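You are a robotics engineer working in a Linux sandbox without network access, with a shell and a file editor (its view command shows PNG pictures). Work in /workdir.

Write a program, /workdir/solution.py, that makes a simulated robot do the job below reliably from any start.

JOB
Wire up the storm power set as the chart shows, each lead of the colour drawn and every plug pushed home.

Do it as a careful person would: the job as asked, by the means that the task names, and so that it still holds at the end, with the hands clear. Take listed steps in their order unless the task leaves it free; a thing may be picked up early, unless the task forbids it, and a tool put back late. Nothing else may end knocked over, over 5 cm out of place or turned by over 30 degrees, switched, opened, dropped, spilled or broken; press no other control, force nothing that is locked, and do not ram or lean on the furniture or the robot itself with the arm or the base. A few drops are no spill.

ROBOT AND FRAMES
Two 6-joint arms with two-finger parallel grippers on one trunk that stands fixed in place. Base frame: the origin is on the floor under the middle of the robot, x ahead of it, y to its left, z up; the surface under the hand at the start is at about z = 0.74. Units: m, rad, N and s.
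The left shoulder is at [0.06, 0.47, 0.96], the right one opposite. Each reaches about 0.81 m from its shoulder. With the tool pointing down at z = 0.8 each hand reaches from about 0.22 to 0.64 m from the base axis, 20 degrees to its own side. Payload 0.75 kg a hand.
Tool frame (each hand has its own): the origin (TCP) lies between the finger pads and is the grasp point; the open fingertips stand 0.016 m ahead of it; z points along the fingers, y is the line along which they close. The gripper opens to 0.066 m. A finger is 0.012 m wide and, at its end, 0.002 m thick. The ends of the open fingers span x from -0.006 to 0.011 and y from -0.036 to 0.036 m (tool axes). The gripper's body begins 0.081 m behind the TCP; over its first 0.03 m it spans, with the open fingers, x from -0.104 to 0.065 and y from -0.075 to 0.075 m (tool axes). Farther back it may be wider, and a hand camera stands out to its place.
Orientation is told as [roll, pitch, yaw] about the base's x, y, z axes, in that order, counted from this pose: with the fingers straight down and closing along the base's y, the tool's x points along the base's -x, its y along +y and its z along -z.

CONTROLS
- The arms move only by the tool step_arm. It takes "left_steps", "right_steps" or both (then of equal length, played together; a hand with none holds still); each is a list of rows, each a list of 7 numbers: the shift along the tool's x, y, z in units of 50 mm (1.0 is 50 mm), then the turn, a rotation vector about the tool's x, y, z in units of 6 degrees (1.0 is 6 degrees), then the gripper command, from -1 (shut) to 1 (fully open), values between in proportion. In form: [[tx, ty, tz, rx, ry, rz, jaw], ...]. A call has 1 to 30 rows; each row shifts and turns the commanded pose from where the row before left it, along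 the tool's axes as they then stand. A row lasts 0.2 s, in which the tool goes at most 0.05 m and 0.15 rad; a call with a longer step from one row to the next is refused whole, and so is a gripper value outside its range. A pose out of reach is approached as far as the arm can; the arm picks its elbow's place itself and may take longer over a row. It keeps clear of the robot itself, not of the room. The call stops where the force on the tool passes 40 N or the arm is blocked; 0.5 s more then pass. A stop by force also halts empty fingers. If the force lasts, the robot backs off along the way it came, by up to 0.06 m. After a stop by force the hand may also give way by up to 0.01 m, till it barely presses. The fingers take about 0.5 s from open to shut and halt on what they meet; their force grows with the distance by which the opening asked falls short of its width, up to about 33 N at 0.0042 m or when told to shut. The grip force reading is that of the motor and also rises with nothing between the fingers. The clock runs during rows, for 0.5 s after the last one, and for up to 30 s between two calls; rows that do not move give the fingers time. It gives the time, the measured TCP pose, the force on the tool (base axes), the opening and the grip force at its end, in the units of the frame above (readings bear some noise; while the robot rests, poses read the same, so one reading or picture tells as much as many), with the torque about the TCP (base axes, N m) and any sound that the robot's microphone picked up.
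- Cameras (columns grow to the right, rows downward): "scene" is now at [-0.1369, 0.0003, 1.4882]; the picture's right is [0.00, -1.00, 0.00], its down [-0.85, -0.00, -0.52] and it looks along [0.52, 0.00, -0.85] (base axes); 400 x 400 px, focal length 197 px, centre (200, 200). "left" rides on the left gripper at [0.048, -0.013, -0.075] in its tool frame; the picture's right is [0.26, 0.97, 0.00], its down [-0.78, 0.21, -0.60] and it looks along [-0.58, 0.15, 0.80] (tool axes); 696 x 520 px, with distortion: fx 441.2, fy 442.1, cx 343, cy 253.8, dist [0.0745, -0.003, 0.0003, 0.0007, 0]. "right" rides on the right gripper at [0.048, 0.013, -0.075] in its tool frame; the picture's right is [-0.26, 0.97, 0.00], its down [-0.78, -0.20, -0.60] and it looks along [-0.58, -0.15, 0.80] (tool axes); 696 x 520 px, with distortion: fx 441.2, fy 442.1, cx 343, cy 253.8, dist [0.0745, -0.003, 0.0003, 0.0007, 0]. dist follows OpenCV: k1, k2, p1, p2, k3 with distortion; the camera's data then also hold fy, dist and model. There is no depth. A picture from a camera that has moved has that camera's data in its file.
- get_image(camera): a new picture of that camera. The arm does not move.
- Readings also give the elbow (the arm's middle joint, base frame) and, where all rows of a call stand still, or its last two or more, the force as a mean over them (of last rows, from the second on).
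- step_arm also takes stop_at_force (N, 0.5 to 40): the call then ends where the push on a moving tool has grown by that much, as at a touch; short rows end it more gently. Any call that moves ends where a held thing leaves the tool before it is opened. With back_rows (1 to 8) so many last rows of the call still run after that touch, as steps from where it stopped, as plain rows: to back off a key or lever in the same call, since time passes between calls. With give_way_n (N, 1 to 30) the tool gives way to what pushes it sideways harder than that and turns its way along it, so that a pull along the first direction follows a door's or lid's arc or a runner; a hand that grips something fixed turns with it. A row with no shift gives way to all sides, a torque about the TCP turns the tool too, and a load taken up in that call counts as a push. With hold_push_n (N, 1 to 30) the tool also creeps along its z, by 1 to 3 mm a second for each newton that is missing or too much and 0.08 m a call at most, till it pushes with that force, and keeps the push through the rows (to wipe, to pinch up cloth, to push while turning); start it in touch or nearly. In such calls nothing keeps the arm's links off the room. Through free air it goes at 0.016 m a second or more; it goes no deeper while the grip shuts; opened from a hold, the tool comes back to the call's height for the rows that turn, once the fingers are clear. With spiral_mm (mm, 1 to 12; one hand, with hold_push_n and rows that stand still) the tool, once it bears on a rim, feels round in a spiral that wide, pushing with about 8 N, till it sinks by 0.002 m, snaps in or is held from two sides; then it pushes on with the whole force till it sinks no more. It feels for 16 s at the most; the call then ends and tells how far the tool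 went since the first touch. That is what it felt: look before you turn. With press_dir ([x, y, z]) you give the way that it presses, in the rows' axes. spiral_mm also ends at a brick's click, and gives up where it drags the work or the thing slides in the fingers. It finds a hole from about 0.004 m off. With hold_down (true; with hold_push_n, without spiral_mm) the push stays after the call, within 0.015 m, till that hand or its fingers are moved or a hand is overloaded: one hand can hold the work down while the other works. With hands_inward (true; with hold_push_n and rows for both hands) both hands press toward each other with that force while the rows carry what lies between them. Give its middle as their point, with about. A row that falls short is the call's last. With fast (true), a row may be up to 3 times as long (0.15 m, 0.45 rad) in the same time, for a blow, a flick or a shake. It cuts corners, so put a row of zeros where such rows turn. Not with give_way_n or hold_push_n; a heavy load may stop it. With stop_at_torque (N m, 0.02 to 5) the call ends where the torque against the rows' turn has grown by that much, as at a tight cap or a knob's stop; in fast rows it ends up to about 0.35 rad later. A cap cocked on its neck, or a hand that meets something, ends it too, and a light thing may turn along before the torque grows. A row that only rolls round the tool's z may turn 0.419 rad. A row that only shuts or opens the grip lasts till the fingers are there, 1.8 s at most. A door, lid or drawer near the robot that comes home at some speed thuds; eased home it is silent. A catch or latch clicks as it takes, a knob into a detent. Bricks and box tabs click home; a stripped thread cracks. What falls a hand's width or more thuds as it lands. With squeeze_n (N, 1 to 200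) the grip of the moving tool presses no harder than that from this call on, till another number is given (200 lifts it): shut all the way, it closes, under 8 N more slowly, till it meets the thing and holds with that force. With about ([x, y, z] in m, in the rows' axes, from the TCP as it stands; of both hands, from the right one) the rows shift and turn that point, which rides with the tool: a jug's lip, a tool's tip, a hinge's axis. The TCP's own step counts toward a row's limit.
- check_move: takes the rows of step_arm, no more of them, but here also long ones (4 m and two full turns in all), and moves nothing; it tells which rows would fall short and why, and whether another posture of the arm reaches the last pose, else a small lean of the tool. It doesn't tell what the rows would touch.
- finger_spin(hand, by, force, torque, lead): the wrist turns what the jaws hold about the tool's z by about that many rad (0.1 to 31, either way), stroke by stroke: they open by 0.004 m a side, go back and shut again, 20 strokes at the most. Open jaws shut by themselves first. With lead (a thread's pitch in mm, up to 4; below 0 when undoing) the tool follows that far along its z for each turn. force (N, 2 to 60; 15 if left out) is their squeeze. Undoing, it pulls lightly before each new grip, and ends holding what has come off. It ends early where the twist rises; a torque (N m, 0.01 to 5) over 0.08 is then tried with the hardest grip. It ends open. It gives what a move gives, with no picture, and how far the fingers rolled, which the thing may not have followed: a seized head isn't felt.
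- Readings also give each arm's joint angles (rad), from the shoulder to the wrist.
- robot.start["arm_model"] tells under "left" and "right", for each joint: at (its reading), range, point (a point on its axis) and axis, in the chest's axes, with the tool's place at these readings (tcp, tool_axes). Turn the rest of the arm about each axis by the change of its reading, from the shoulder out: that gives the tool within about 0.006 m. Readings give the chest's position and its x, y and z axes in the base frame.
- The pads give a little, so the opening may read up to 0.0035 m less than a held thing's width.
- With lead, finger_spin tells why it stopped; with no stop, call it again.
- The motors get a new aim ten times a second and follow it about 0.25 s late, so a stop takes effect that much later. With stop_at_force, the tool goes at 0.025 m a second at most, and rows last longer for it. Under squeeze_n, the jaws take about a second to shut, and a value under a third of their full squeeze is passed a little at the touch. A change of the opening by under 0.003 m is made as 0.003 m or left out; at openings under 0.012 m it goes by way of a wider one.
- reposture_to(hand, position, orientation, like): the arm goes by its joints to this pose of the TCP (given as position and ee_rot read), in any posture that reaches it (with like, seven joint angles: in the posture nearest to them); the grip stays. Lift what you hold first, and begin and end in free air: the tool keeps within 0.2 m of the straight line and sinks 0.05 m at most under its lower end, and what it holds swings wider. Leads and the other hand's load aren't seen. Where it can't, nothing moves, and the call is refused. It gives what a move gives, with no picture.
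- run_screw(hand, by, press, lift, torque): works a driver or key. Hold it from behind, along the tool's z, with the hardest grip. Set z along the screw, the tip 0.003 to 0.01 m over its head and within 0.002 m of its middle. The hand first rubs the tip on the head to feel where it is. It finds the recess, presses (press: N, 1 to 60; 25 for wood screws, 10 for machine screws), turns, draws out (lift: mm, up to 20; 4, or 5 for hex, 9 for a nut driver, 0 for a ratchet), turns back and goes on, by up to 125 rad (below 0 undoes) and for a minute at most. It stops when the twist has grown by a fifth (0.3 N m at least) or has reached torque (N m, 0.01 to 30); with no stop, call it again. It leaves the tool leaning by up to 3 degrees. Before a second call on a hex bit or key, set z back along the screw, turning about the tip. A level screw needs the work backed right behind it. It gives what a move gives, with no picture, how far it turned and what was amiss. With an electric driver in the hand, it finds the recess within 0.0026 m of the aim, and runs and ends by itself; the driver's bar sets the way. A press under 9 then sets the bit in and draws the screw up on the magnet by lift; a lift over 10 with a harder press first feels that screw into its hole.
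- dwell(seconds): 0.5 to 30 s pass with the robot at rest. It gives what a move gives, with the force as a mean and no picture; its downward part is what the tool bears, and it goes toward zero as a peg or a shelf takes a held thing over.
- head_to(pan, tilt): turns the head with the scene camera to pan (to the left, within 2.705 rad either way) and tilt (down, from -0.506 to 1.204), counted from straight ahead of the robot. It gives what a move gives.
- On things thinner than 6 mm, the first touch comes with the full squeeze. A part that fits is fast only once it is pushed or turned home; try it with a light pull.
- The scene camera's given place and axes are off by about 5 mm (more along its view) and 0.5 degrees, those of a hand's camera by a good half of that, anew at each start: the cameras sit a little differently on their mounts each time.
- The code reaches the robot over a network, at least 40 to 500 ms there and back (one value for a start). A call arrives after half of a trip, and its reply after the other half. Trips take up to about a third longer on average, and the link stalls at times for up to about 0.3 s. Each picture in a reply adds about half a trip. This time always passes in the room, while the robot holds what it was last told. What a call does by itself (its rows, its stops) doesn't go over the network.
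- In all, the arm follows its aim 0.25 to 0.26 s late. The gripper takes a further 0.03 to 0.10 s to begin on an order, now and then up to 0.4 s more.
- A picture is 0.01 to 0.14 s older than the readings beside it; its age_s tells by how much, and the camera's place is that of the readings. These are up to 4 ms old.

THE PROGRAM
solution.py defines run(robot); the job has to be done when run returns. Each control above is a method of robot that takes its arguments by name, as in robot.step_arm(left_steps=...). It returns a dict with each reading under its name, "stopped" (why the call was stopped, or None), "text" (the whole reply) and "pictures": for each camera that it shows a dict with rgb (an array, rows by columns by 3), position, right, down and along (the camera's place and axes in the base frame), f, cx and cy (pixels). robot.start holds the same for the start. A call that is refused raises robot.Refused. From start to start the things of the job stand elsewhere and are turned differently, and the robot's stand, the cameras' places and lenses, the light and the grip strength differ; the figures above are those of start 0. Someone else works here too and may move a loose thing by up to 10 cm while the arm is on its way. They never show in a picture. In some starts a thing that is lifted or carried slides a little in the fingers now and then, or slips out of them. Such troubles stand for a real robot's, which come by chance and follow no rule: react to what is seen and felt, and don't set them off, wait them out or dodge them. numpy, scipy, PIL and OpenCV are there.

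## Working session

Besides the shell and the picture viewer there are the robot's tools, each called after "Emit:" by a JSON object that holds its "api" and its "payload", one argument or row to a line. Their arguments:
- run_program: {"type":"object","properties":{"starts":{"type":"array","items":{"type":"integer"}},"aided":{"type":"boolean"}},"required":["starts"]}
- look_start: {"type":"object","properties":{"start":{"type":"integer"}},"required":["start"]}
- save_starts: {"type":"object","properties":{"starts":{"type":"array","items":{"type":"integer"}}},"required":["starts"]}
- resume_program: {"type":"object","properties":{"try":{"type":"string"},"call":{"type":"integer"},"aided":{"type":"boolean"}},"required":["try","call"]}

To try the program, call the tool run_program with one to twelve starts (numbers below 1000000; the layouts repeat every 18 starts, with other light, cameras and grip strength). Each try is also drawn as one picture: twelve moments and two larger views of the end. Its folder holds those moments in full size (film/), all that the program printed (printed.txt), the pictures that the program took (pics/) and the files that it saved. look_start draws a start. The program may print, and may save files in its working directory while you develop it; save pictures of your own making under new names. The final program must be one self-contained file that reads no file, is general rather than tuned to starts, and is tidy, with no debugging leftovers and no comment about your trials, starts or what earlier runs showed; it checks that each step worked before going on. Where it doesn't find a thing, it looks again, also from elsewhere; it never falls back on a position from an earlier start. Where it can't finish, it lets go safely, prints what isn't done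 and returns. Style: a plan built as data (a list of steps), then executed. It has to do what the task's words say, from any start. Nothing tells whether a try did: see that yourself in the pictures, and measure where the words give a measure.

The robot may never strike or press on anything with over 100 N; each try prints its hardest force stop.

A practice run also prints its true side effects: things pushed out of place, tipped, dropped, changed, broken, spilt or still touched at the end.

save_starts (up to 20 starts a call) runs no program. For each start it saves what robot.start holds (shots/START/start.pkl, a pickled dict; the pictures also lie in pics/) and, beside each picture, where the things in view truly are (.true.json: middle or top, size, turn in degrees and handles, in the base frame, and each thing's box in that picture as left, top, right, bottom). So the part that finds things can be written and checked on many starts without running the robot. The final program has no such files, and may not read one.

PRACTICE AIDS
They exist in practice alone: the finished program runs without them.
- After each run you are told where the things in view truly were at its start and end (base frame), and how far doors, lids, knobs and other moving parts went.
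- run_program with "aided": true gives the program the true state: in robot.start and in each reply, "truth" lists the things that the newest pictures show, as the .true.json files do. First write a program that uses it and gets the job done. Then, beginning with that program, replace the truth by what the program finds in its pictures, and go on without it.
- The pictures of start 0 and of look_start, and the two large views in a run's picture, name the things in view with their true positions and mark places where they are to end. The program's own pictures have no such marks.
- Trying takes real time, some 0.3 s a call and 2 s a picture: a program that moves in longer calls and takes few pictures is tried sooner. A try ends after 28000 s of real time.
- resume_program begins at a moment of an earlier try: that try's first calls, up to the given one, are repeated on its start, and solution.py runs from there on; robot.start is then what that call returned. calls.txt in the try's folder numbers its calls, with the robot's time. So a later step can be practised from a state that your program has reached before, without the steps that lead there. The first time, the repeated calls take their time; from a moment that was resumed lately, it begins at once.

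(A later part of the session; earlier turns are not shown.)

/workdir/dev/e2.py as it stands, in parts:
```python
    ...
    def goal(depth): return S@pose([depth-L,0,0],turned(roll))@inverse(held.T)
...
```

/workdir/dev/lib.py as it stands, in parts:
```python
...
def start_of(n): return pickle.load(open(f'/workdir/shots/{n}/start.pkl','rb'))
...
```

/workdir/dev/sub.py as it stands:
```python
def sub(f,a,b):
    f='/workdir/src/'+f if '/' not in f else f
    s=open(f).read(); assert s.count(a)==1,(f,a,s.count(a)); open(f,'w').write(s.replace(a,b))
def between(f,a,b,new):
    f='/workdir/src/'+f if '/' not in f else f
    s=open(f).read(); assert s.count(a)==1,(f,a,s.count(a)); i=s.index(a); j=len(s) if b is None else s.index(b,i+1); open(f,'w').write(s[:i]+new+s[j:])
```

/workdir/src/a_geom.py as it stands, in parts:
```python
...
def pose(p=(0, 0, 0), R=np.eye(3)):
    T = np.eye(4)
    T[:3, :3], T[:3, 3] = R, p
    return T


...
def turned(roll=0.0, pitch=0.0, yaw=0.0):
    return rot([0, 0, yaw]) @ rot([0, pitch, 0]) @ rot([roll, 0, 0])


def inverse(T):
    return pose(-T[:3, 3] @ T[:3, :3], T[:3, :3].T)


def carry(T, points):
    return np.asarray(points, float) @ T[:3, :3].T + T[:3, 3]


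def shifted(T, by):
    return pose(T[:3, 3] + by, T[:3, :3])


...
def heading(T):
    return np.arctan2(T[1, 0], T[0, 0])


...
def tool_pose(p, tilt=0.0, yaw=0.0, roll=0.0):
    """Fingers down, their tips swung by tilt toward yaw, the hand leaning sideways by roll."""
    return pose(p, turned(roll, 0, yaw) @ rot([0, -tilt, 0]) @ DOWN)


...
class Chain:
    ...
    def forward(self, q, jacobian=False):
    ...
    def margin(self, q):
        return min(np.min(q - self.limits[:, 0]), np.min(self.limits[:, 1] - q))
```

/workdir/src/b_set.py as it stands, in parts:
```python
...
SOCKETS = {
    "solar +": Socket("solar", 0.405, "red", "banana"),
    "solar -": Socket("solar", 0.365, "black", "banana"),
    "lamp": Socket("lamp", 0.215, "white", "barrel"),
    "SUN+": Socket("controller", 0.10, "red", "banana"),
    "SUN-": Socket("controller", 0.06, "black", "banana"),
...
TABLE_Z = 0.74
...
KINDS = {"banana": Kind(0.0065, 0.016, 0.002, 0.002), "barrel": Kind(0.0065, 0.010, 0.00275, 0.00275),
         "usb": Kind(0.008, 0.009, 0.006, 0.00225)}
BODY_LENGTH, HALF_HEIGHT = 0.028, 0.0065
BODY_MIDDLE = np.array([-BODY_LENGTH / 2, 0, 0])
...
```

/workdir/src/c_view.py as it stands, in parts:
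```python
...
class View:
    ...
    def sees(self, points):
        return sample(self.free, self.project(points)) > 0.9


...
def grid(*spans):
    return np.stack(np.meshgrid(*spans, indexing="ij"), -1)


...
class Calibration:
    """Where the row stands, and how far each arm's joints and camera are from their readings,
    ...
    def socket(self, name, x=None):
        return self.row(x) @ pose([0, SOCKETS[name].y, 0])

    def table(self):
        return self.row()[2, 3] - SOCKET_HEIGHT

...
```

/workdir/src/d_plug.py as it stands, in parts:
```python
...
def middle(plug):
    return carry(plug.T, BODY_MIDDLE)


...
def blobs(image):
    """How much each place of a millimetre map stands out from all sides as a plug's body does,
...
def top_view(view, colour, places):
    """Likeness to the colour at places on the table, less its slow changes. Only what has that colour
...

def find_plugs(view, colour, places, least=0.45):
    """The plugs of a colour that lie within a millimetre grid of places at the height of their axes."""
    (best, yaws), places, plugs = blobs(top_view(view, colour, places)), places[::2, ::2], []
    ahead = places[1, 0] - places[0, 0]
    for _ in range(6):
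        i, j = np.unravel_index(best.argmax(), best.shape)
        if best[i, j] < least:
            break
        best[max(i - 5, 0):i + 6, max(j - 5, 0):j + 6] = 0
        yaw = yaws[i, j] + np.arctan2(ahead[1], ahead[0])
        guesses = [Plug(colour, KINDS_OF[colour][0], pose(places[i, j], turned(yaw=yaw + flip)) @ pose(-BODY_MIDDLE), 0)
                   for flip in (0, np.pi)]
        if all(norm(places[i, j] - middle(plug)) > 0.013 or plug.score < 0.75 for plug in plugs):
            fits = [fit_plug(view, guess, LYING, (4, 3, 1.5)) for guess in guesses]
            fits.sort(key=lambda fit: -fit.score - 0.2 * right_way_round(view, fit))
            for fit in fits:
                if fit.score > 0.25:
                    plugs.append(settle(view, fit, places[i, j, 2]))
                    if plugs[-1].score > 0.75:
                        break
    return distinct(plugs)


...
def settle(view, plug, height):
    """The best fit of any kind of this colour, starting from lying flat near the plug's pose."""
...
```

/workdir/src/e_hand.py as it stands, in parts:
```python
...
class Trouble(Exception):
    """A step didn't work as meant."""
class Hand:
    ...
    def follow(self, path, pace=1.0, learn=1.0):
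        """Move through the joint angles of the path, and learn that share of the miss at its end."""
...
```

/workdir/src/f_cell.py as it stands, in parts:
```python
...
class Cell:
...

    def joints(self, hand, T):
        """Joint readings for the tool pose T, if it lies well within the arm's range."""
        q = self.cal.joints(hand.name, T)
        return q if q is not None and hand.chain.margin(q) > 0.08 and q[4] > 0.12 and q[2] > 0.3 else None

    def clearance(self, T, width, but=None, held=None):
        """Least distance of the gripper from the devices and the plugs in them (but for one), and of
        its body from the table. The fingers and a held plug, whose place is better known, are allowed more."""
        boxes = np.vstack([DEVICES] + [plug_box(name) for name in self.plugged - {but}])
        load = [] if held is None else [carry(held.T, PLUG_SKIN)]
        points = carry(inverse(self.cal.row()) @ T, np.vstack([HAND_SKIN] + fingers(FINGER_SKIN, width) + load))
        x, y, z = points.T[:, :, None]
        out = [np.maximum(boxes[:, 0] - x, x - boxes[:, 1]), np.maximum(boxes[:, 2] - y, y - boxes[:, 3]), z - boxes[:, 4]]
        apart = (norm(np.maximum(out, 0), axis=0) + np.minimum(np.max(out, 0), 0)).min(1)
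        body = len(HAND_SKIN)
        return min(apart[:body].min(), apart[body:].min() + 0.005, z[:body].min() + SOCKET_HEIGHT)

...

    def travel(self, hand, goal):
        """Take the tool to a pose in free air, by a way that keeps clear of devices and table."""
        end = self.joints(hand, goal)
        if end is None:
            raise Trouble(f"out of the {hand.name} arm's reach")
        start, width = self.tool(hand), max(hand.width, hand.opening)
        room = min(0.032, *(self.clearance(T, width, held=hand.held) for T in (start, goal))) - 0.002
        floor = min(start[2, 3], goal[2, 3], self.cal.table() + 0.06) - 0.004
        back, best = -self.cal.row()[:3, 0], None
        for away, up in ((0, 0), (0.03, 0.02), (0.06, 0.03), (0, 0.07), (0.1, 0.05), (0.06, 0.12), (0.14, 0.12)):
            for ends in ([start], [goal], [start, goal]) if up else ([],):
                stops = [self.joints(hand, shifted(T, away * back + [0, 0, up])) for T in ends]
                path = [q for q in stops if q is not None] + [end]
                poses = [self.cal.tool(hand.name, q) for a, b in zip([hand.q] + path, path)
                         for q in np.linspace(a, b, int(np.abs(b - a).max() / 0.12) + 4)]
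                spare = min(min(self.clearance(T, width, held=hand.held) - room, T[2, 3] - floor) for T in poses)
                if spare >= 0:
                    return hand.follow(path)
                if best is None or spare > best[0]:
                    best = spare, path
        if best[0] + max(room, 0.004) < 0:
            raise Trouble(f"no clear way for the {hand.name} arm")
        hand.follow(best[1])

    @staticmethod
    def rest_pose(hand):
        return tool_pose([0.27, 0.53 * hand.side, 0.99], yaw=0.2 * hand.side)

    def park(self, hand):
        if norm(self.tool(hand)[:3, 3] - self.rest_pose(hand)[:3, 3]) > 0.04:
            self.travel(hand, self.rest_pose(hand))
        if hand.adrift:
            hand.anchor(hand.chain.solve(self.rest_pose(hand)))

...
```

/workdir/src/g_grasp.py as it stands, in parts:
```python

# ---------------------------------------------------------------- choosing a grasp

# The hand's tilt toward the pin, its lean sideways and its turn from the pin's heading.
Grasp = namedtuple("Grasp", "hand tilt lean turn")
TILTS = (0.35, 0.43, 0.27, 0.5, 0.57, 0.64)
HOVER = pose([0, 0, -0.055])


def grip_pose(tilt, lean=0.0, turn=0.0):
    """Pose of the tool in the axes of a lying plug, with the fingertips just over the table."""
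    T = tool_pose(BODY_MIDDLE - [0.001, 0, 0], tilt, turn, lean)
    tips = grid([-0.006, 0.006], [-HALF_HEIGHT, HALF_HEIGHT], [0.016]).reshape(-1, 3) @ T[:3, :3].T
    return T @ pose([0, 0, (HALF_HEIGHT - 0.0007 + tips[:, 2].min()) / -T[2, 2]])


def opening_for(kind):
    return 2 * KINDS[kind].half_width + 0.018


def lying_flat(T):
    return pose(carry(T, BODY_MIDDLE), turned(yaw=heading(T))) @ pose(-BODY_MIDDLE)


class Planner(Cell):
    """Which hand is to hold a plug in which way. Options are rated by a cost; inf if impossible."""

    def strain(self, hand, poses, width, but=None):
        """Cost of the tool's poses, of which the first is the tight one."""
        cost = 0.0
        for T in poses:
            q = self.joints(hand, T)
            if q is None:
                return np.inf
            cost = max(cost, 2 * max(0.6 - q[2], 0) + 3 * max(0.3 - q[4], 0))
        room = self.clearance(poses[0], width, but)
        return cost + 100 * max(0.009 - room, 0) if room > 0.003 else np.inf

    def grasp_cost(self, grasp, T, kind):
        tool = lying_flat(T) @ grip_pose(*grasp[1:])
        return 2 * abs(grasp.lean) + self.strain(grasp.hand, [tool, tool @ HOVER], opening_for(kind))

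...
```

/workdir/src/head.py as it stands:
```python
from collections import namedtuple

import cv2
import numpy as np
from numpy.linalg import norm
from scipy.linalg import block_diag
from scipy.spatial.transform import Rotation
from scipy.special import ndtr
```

View /workdir/v/a.png

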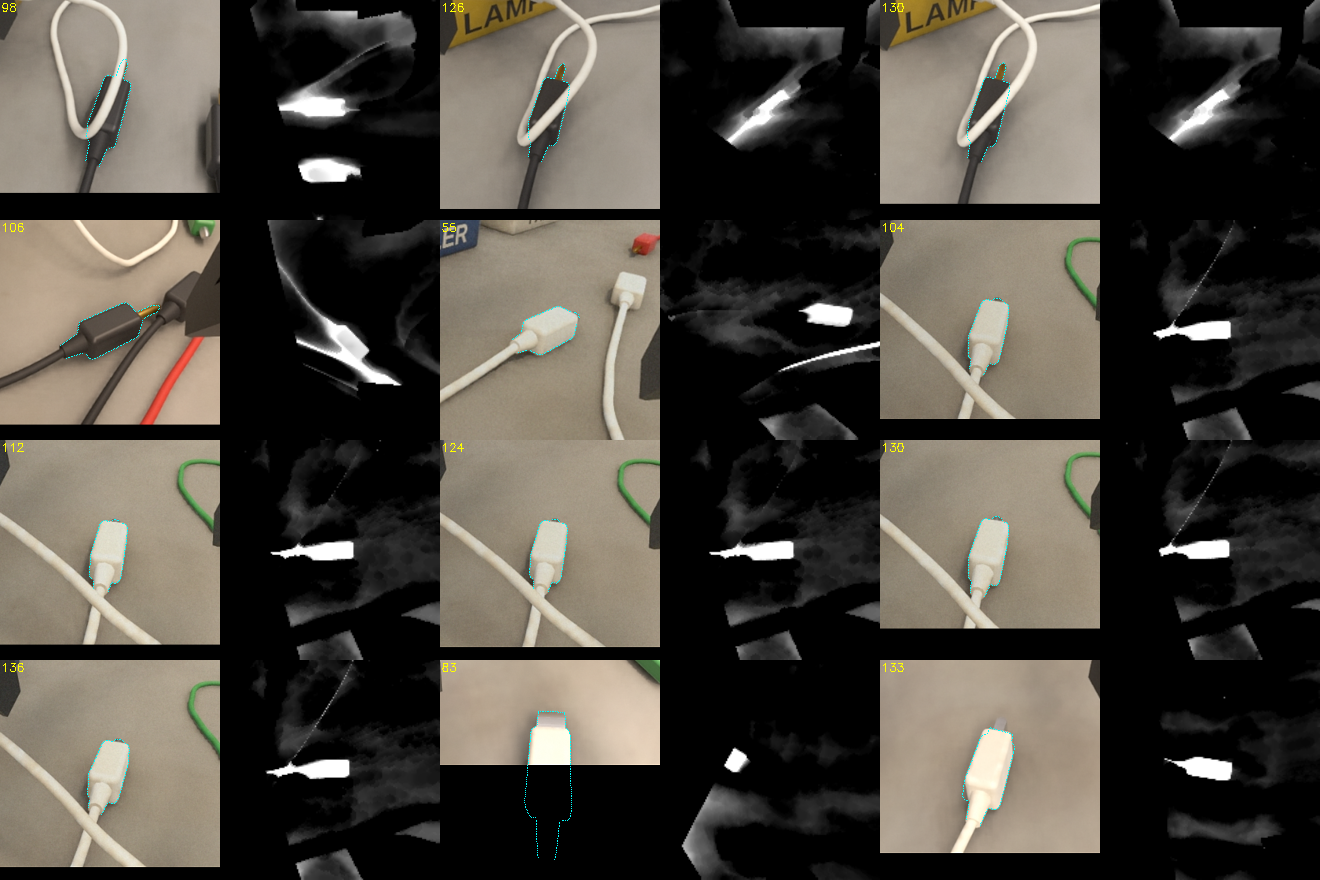

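```bash
cd /workdir/dev && python3 - <<'E'
from sub import *
sub('d_plug.py','''def find_plugs(view, colour, places, least=0.45):
    """The plugs of a colour that lie within a millimetre grid of places at the height of their axes."""
    (best, yaws), places, plugs = blobs(top_view(view, colour, places)), places[::2, ::2], []
''','''def find_plugs(view, colour, places, expected=()):
    """The plugs of a colour that lie within a millimetre grid of places at the height of their axes."""
    (best, yaws), places = blobs(top_view(view, colour, places)), places[::2, ::2]
    plugs = [settle(view, plug, places[0, 0, 2]) for plug in expected if view.sees(middle(plug))]
''')
sub('d_plug.py','if best[i, j] < least:','if best[i, j] < 0.35:')
between('f_cell.py','    def joints(','    def clearance(','''    def joints(self, hand, T):
        """Joint readings for the tool pose T, if it lies well within the arm's range and off the robot's stand."""
        q = self.cal.joints(hand.name, T)
        if q is None or hand.chain.margin(q) < 0.08 or q[4] < 0.12 or not 0.3 < q[2] < 2.5:
            return None
        read = hand.chain.forward(q)
        height = read[2, 3] - TABLE_Z
        stand = 0.244 + 0.081 * read[0, 2] + 0.017 * abs(read[0, 1]) - 0.14 * height - max(height - 0.08, 0)
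        return q if read[0, 3] > stand else None

''')
between('f_cell.py','    def travel(','    @staticmethod\n    def rest_pose','''    def travel(self, hand, goal):
        """Take the tool to a pose in free air, by a way that keeps clear of the devices and over the leads."""
        end = self.joints(hand, goal)
        if end is None:
            raise Trouble(f"out of the {hand.name} arm's reach")
        start, width = self.tool(hand), max(hand.width, hand.opening)
        room = min(0.032, *(self.clearance(T, width, held=hand.held) for T in (start, goal))) - 0.002
        floor = min(start[2, 3], goal[2, 3], self.cal.table() + 0.09) - 0.006
        back, best = -self.cal.row()[:3, 0], None
        for away, up in ((0, 0), (0.03, 0.02), (0.06, 0.03), (0, 0.07), (0.1, 0.05), (0.06, 0.12), (0.14, 0.12)):
            for ends in ([start], [goal], [start, goal]) if up else ([],):
                stops = [self.joints(hand, shifted(T, away * back + [0, 0, up])) for T in ends]
                path = [q for q in stops if q is not None] + [end]
                poses = [self.cal.tool(hand.name, q) for a, b in zip([hand.q] + path, path)
                         for q in np.linspace(a, b, int(np.abs(b - a).max() / 0.12) + 4)]
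                spare = min(min(self.clearance(T, width, held=hand.held) - room, T[2, 3] - floor) for T in poses)
                if spare >= 0:
                    return hand.follow(path)
                if best is None or spare > best[0]:
                    best = spare, path
        if best[0] + max(room, 0.004) < 0:
            raise Trouble(f"no clear way for the {hand.name} arm")
        hand.follow(best[1])

''')
open('../src/g_grasp.py','w').write('''# ---------------------------------------------------------------- choosing a grasp

# The hand's tilt toward the pin, its lean sideways and its turn from the pin's heading.
Grasp = namedtuple("Grasp", "hand tilt lean turn")
TILTS = (0.35, 0.43, 0.27, 0.5, 0.2, 0.57, 0.12, 0.64)
HOVER = pose([0, 0, -0.08])
RELAY_COST = 2.5


def grip_pose(tilt, lean=0.0, turn=0.0, width=2 * HALF_HEIGHT):
    """Pose of the tool in the axes of a lying plug, with the fingertips just over the table."""
    T = tool_pose(BODY_MIDDLE - [0.001, 0, 0], tilt, turn, lean)
    tips = grid([-0.006, 0.006], [-width / 2, width / 2], [0.016]).reshape(-1, 3) @ T[:3, :3].T
    return T @ pose([0, 0, (HALF_HEIGHT - 0.0005 + tips[:, 2].min()) / -T[2, 2]])


def opening_for(kind):
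    return 2 * KINDS[kind].half_width + 0.016


def lying_at(point, yaw):
    return pose(point, turned(yaw=yaw)) @ pose(-BODY_MIDDLE)


def lying_flat(T):
    return lying_at(carry(T, BODY_MIDDLE), heading(T))


def cheapest(*options):
    return min(options, key=lambda option: option[0])


class Planner(Cell):
    """Which hand is to hold a plug in which way. Options are rated by a cost; inf if impossible."""

    def strain(self, hand, poses, width, but=None):
        """Cost of the tool's poses near the limits of the arm and near the devices."""
        cost = 0.0
        for T in poses:
            q = self.joints(hand, T)
            if q is None:
                return np.inf
            cost = max(cost, 2 * max(0.6 - q[2], 0) + 3 * max(0.3 - q[4], 0))
        room = min(self.clearance(T, width, but) for T in poses)
        return cost + 100 * max(0.009 - room, 0) if room > 0.003 else np.inf

    def grasp_cost(self, grasp, T, kind):
        tool = lying_flat(T) @ grip_pose(*grasp[1:])
        askew = 2 * abs(grasp.lean) + 4 * grasp.lean ** 2 + 2.5 * abs(np.sin(grasp.turn))
        return askew + self.strain(grasp.hand, [tool, tool @ HOVER], opening_for(kind))

    def best_roll(self, hand, held, name):
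        """Cost and roll about the pin with which a plug, held so in the tool's axes, best goes in."""
        kind, best = SOCKETS[name].kind, (np.inf, 0.0)
        for roll in (0,) if kind == "usb" else (0, 0.15, -0.15, 0.3, -0.3, 0.45, -0.45, 0.6, -0.6):
            if 1.5 * abs(roll) < best[0]:
                poses = [self.cal.socket(name) @ pose(place, turned(roll)) @ inverse(held)
                         for place in ([0, 0, 0], [-0.055, 0, 0], [-0.065, 0, 0.04])]
                cost = 1.5 * abs(roll) + self.strain(hand, poses, 2 * KINDS[kind].half_width + 0.008, name)
                best = cheapest(best, (cost, roll))
        return best

    def holds(self, name):
        """The hands and tilts with which the socket can be served, with their costs."""
        options = [(2 * abs(tilt - TILTS[0]) + self.best_roll(hand, inverse(grip_pose(tilt)), name)[0], hand, tilt)
                   for hand in self.hands.values() for tilt in TILTS]
        return sorted((option for option in options if option[0] < np.inf), key=lambda option: option[0])

    def best_lean(self, hand, tilt, turn, T, kind, limit=np.inf):
        """Cost and grasp, with the lean and the slight turn that suit a plug lying at T best."""
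        best = limit, None
        for skew in (0, 0.3, -0.3):
            for lean in (0, 0.1, -0.1, 0.2, -0.2, 0.3, -0.3, 0.45, -0.45):
                if 2 * abs(lean) + 4 * lean ** 2 + 2.5 * abs(np.sin(skew)) < best[0]:
                    grasp = Grasp(hand, tilt, lean, turn + skew)
                    best = cheapest(best, (self.grasp_cost(grasp, T, kind), grasp))
        return best if best[1] else (np.inf, None)

    def direct_grasp(self, T, kind, holds, limit=np.inf):
        """Cost and grasp for a plug lying at T that serves to plug it in."""
        best = np.inf, None
        for cost, hand, tilt in holds:
            more, grasp = self.best_lean(hand, tilt, 0.0, T, kind, min(best[0], limit) - cost)
            best = cheapest(best, (cost + more, grasp))
        return best

    def best_place(self, grasp, kind, places, limit=np.inf):
        """Cost, pose and grasp for laying a plug, held by the grasp, at one of the rated places."""
        best = limit, None, None
        for cost, T in places:
            for lean in (0, 0.2, -0.2):
                if cost + 2 * abs(lean) < best[0]:
                    held = Grasp(grasp.hand, grasp.tilt, lean, np.pi * round(grasp.turn / np.pi))
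                    best = cheapest(best, (cost + self.grasp_cost(held, T, kind), T, held))
        return best if best[2] else (np.inf, None, None)

    def relay_grasp(self, T, kind, places):
        """Cost and grasp for a plug lying at T that serves to lay it down at one of the places."""
        best = np.inf, None
        for turn in (0, np.pi):
            for tilt in (0.2, 0.0, 0.4, -0.2, 0.6):
                for hand in self.hands.values():
                    cost, grasp = self.best_lean(hand, tilt, turn, T, kind, best[0])
                    if grasp:
                        cost += 0.3 * abs(tilt - 0.2) + 0.1 * turn
                        best = cheapest(best, (cost + self.best_place(grasp, kind, places, best[0] - cost)[0], grasp))
        return best


''')
E
cat > t19.py <<'E'
exec(open('/workdir/dev/lib.py').read())
L=pickle.load(open('/workdir/dev/layouts.pkl','rb'))
class R: pass
for st,(row,pl) in L.items():
    r=R(); r.start=start_of(st); c=Planner(r); c.cal=Calibration({n:h.chain for n,h in c.hands.items()},row)
    t0=time.time(); H={}
    for n in SOCKETS:
        c.plugged={m for m in SOCKETS if m!=n}; H[n]=c.holds(n)
    o=['%s:%s'%(n[:3]+n[-1],'%s%.2f/%.1f'%(h[0][1].name[0],h[0][2],h[0][0]) if h else 'NONE') for n,h in H.items() if not h or h[0][0]>0.7]
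    c.plugged=set()
    for col,kind,T in pl:
        p=carry(inverse(row),carry(T,BODY_MIDDLE)); 
        for n,s in SOCKETS.items():
            if s.colour==col and s.kind==kind and (kind!='banana' or s.y*p[1]>0):
                cost,g=c.direct_grasp(T,kind,H[n])
                if cost>1.2+H[n][0][0] if H[n] else True:
                    o.append('%s(%d,%d,%d)>%s %.1f'%(col[0],p[0]*1e3,p[1]*1e3,np.degrees(heading(T)),n,cost)+(' [%.2f %.2f %.1f]'%g[1:] if g else ''))
    print(st,(row[:2,3]*1e3).round(),'; '.join(o),'%.0fs'%(time.time()-t0))
E
python3 t19.py
```

```text
0 [540.   6.] r(-63,-293,119)>BAT+ 1.3 [0.12 -0.10 0.0]; r(-63,-293,119)>battery + 1.3 [0.12 -0.10 0.0]; r(-20,-268,119)>BAT+ 3.5 [0.20 -0.45 -0.3]; r(-20,-268,119)>battery + 3.5 [0.20 -0.45 -0.3]; w(-78,-138,-69)>lamp inf; w(-123,-155,-70)>LAMP 3.2 [0.64 0.45 -0.3] 5s
1 [495.  -7.] w(-51,15,-112)>lamp 1.9 [0.35 0.10 0.3] 3s
2 [546.  53.] w(-52,-46,-127)>lamp 2.6 [0.35 0.30 0.3] 2s
3 [490. -48.] r(-29,-266,119)>BAT+ 3.3 [0.27 -0.45 -0.3]; r(-29,-266,119)>battery + 3.3 [0.27 -0.45 -0.3]; w(-41,-97,-79)>lamp inf 4s
4 [540. -51.] b(-40,170,-95)>solar - 2.2 [0.20 0.45 0.0]; b(-40,170,-95)>SUN- 2.6 [0.20 0.45 0.0]; w(-81,-69,-83)>lamp 2.5 [0.64 0.45 0.0] 4s
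5 [491. -49.] r(-33,-170,103)>BAT+ 2.4 [0.35 -0.30 -0.3]; r(-33,-170,103)>battery + 2.4 [0.27 -0.30 -0.3]; w(-61,25,-116)>lamp 1.7 [0.27 0.20 0.0] 4s
6 [ 500. -149.] fann:r0.64/0.8; r(-256,224,-82)>SUN+ 1.4 [0.35 -0.30 0.0] 3s
7 [546.   3.] w(-51,-92,-121)>lamp inf 3s
8 [495. -51.] b(-62,208,-113)>solar - 1.6 [0.27 0.30 0.0]; b(-62,208,-113)>SUN- 1.6 [0.27 0.30 0.0] 3s
9 [550. -10.] w(-48,-130,-102)>lamp inf; w(-95,-119,-102)>LAMP 3.2 [0.64 0.45 0.3] 2s
10 [ 505. -105.]  2s
11 [560.  10.]  2s
12 [ 545. -105.] fann:r0.64/0.8; w(-63,-109,-79)>lamp inf 2s
13 [510. -95.] b(-45,116,-126)>solar - 1.7 [0.20 0.20 0.3]; b(-45,116,-126)>SUN- 2.0 [0.12 0.10 0.0]; w(-45,-129,-91)>lamp inf 4s
14 [ 550. -105.] fann:r0.64/0.8; b(-51,145,-108)>solar - 1.7 [0.20 0.30 0.0]; b(-51,145,-108)>SUN- 3.1 [0.35 0.45 0.3]; w(-64,1,-64)>lamp 3.2 [0.64 0.45 -0.3] 3s
15 [ 560. -115.] fann:r0.64/0.8; r(-58,-169,128)>BAT+ 1.4 [0.12 -0.30 0.0]; r(-58,-169,128)>battery + 1.4 [0.20 -0.30 0.0]; w(-51,-88,-105)>lamp inf 4s
16 [535. -90.] b(-22,187,-105)>solar - inf; b(-22,187,-105)>SUN- inf; b(-68,199,-105)>SUN- 1.4 [0.35 0.30 0.0]; r(-54,-164,112)>BAT+ 1.3 [0.20 -0.30 0.0]; r(-9,-146,112)>BAT+ inf; r(-9,-146,112)>battery + inf; w(-56,-26,-104)>lamp inf 5s
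17 [540.  45.] b(-42,195,-114)>solar - 2.7 [0.35 0.45 0.3]; b(-42,195,-114)>SUN- 2.6 [0.35 0.45 0.3] 4s
```

```bash
cd /workdir; wc -l src/*.py; cat src/a_geom.py src/b_set.py
```

```text
  137 src/a_geom.py
   55 src/b_set.py
  238 src/c_view.py
  212 src/d_plug.py
  101 src/e_hand.py
  218 src/f_cell.py
  109 src/g_grasp.py
  195 src/h_fetch.py
    9 src/head.py
  159 src/i_insert.py
   17 src/z_plan.py
 1450 total
# ---------------------------------------------------------------- rigid poses (4 x 4)

def rot(vector):
    return cv2.Rodrigues(np.asarray(vector, float))[0]


def rotvec(R):
    return Rotation.from_matrix(R).as_rotvec()


def cross(a, b):
    return np.array([a[1] * b[2] - a[2] * b[1], a[2] * b[0] - a[0] * b[2], a[0] * b[1] - a[1] * b[0]])


def pose(p=(0, 0, 0), R=np.eye(3)):
    T = np.eye(4)
    T[:3, :3], T[:3, 3] = R, p
    return T


def nudge(x):
    """Pose from a shift and a rotation vector."""
    return pose(x[:3], rot(x[3:6]))


def turned(roll=0.0, pitch=0.0, yaw=0.0):
    return rot([0, 0, yaw]) @ rot([0, pitch, 0]) @ rot([roll, 0, 0])


def inverse(T):
    return pose(-T[:3, 3] @ T[:3, :3], T[:3, :3].T)


def carry(T, points):
    return np.asarray(points, float) @ T[:3, :3].T + T[:3, 3]


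def shifted(T, by):
    return pose(T[:3, 3] + by, T[:3, :3])


def gap(A, B):
    """Shift and rotation vector, in base axes, that take B to A."""
    return np.r_[A[:3, 3] - B[:3, 3], rotvec(A[:3, :3] @ B[:3, :3].T)]


def blend(A, B, part):
    d = gap(B, A) * part
    return pose(A[:3, 3] + d[:3], rot(d[3:]) @ A[:3, :3])


def squared_up(M):
    u, _, vt = np.linalg.svd(M)
    return u @ vt


def wrap(angle):
    return (angle + np.pi) % (2 * np.pi) - np.pi


def heading(T):
    return np.arctan2(T[1, 0], T[0, 0])


DOWN = np.diag([-1.0, 1.0, -1.0])


def tool_pose(p, tilt=0.0, yaw=0.0, roll=0.0):
    """Fingers down, their tips swung by tilt toward yaw, the hand leaning sideways by roll."""
    return pose(p, turned(roll, 0, yaw) @ rot([0, -tilt, 0]) @ DOWN)


# ---------------------------------------------------------------- kinematics

JOINTS = [0, 1, 3, 4, 5, 6]


class Chain:
    """One arm's joints: waist, shoulder, elbow and a wrist whose three axes meet."""

    def __init__(self, start, hand):
        model = start["arm_model"][hand]
        chest = pose(start["chest position"], squared_up(np.array(start["chest axes"]).T))
        self.zero = np.array(model["at"], float)[JOINTS]
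        self.limits = np.array(model["range"], float)[JOINTS]
        self.points = carry(chest, model["point"])[JOINTS]
        axes = np.array(model["axis"], float)[JOINTS] @ chest[:3, :3].T
        self.axes = axes / np.linalg.norm(axes, axis=1, keepdims=True)
        self.tool = chest @ pose(model["tcp"], squared_up(np.array(model["tool_axes"]).T))
        self.wrist = carry(inverse(self.tool), self.points[4])

    def forward(self, q, jacobian=False):
        R, t, points, axes = np.eye(3), np.zeros(3), [], []
        for point, axis, angle in zip(self.points, self.axes, q - self.zero):
            points.append(R @ point + t)
            axes.append(R @ axis)
            R = R @ rot(axis * angle)
            t = points[-1] - R @ point
        T = pose(t, R) @ self.tool
        if not jacobian:
            return T
        return T, np.vstack([cross(np.transpose(axes), (T[:3, 3] - points).T), np.transpose(axes)])

    def refine(self, T, q, rounds=4, damping=1e-7):
        """Joint angles near q that give the pose T."""
        weight = np.array([1, 1, 1, 0.2, 0.2, 0.2])
        for _ in range(rounds):
            now, J = self.forward(q, True)
            J = J * weight[:, None]
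            q = q + np.linalg.solve(J.T @ J + damping * np.eye(6), J.T @ (gap(T, now) * weight))
        return q

    def solve(self, T):
        """Joint angles for T with the elbow up and the wrist bent down; None out of reach."""
        def angle(axis, a, b):
            return np.arctan2(axis @ cross(a, b), a @ b - (a @ axis) * (b @ axis))

        a, (_, shoulder, elbow, _, wrist, _) = self.axes, self.points
        upper, fore, goal = elbow - shoulder, wrist - elbow, carry(T, self.wrist) - shoulder
        cosine = (goal @ goal - upper @ upper - fore @ fore) / (2 * norm(upper) * norm(fore))
        if abs(cosine) > 0.995:
            return None
        d = np.zeros(6)
        d[0] = angle(a[0], wrist - shoulder, goal)
        d[2] = np.arccos(cosine) - angle(a[2], upper, fore)
        d[1] = angle(a[1], upper + rot(a[2] * d[2]) @ fore, rot(-a[0] * d[0]) @ goal)
        rest = (rot(a[0] * d[0]) @ rot(a[1] * d[1]) @ rot(a[2] * d[2])).T @ T[:3, :3] @ self.tool[:3, :3].T
        last = rest @ a[5]
        d[3] = angle(a[3], a[5], last)
        d[4] = angle(a[4], a[5], rot(-a[3] * d[3]) @ last)
        d[5] = angle(a[5], a[4], (rot(a[3] * d[3]) @ rot(a[4] * d[4])).T @ rest @ a[4])
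        return wrap(self.zero + d)

    def margin(self, q):
        return min(np.min(q - self.limits[:, 0]), np.min(self.limits[:, 1] - q))


# ---------------------------------------------------------------- the power set

# Row axes: origin amid the controller's sockets, x into the devices, y to the left, z up.
Socket = namedtuple("Socket", "device y colour kind")
SOCKETS = {
    "solar +": Socket("solar", 0.405, "red", "banana"),
    "solar -": Socket("solar", 0.365, "black", "banana"),
    "lamp": Socket("lamp", 0.215, "white", "barrel"),
    "SUN+": Socket("controller", 0.10, "red", "banana"),
    "SUN-": Socket("controller", 0.06, "black", "banana"),
    "LAMP": Socket("controller", 0.02, "white", "usb"),
    "FAN": Socket("controller", -0.02, "green", "barrel"),
    "BAT+": Socket("controller", -0.06, "red", "banana"),
    "BAT-": Socket("controller", -0.10, "black", "banana"),
    "fan": Socket("fan", -0.215, "green", "barrel"),
    "battery +": Socket("battery", -0.365, "red", "banana"),
    "battery -": Socket("battery", -0.405, "black", "banana"),
}
Lead = namedtuple("Lead", "colour ends")
LEADS = [Lead("white", ("LAMP", "lamp")), Lead("black", ("SUN-", "solar -")), Lead("red", ("BAT+", "battery +")),
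         Lead("green", ("FAN", "fan")), Lead("red", ("SUN+", "solar +")), Lead("black", ("BAT-", "battery -"))]
LEAD_SPAN = 0.38
SOCKET_HEIGHT = 0.04
TABLE_Z = 0.74
TABLE_SPAN = (-0.33, 0.06), (-0.62, 0.62)
PAINT = {"red": (200, 40, 35), "black": (35, 35, 35), "white": (215, 215, 210), "green": (55, 150, 65),
         "solar": (160, 162, 158), "lamp": (195, 150, 20), "controller": (40, 65, 115),
         "fan": (205, 200, 195), "battery": (45, 45, 48), "hole": (15, 15, 15)}

# Plug axes: origin amid the body's front face, x along the pin, z up.
Kind = namedtuple("Kind", "half_width pin_length pin_half_width pin_half_height")
KINDS = {"banana": Kind(0.0065, 0.016, 0.002, 0.002), "barrel": Kind(0.0065, 0.010, 0.00275, 0.00275),
         "usb": Kind(0.008, 0.009, 0.006, 0.00225)}
BODY_LENGTH, HALF_HEIGHT = 0.028, 0.0065
BODY_MIDDLE = np.array([-BODY_LENGTH / 2, 0, 0])

# One finger (tool axes, y counted from its pad).
FINGER = np.array([[-0.007, 0, 0.017], [0.007, 0, 0.017], [-0.007, 0.003, 0.017], [0.007, 0.003, 0.017],
                   [-0.022, 0.005, -0.06], [0.027, 0.005, -0.06], [-0.022, 0.03, -0.06], [0.027, 0.03, -0.06]])

# Boxes round the devices: x from, to, y from, to, top (row axes).
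DEVICES = np.array([
    [0, 0.045, 0.333, 0.437, 0.034], [0.085, 0.25, 0.28, 0.49, 0.19],
    [0, 0.07, 0.173, 0.257, 0.033], [0.002, 0.07, 0.195, 0.235, 0.13], [0.012, 0.06, 0.181, 0.249, 0.13],
    [0, 0.06, -0.124, 0.124, 0.039], [0.1, 0.35, -0.35, 0.35, 0.36],
    [0, 0.07, -0.257, -0.173, 0.033], [0.016, 0.06, -0.277, -0.153, 0.145], [0.016, 0.06, -0.26, -0.17, 0.17],
    [-0.001, 0.065, -0.462, -0.309, 0.064]])

# Boxes round the gripper's rail, wrist, cameras and camera arm: from, to along the tool's x, y, z.
HAND_BOXES = [
    [-0.03, 0.03, -0.075, 0.075, -0.105, -0.078], [-0.035, 0.035, -0.035, 0.035, -0.23, -0.105],
    [0.03, 0.065, -0.03, 0.03, -0.1, -0.072], [-0.104, -0.06, -0.025, 0.025, -0.14, -0.099],
    [-0.115, -0.104, -0.025, 0.025, -0.143, -0.12], [-0.06, -0.035, -0.025, 0.025, -0.135, -0.105]]
```

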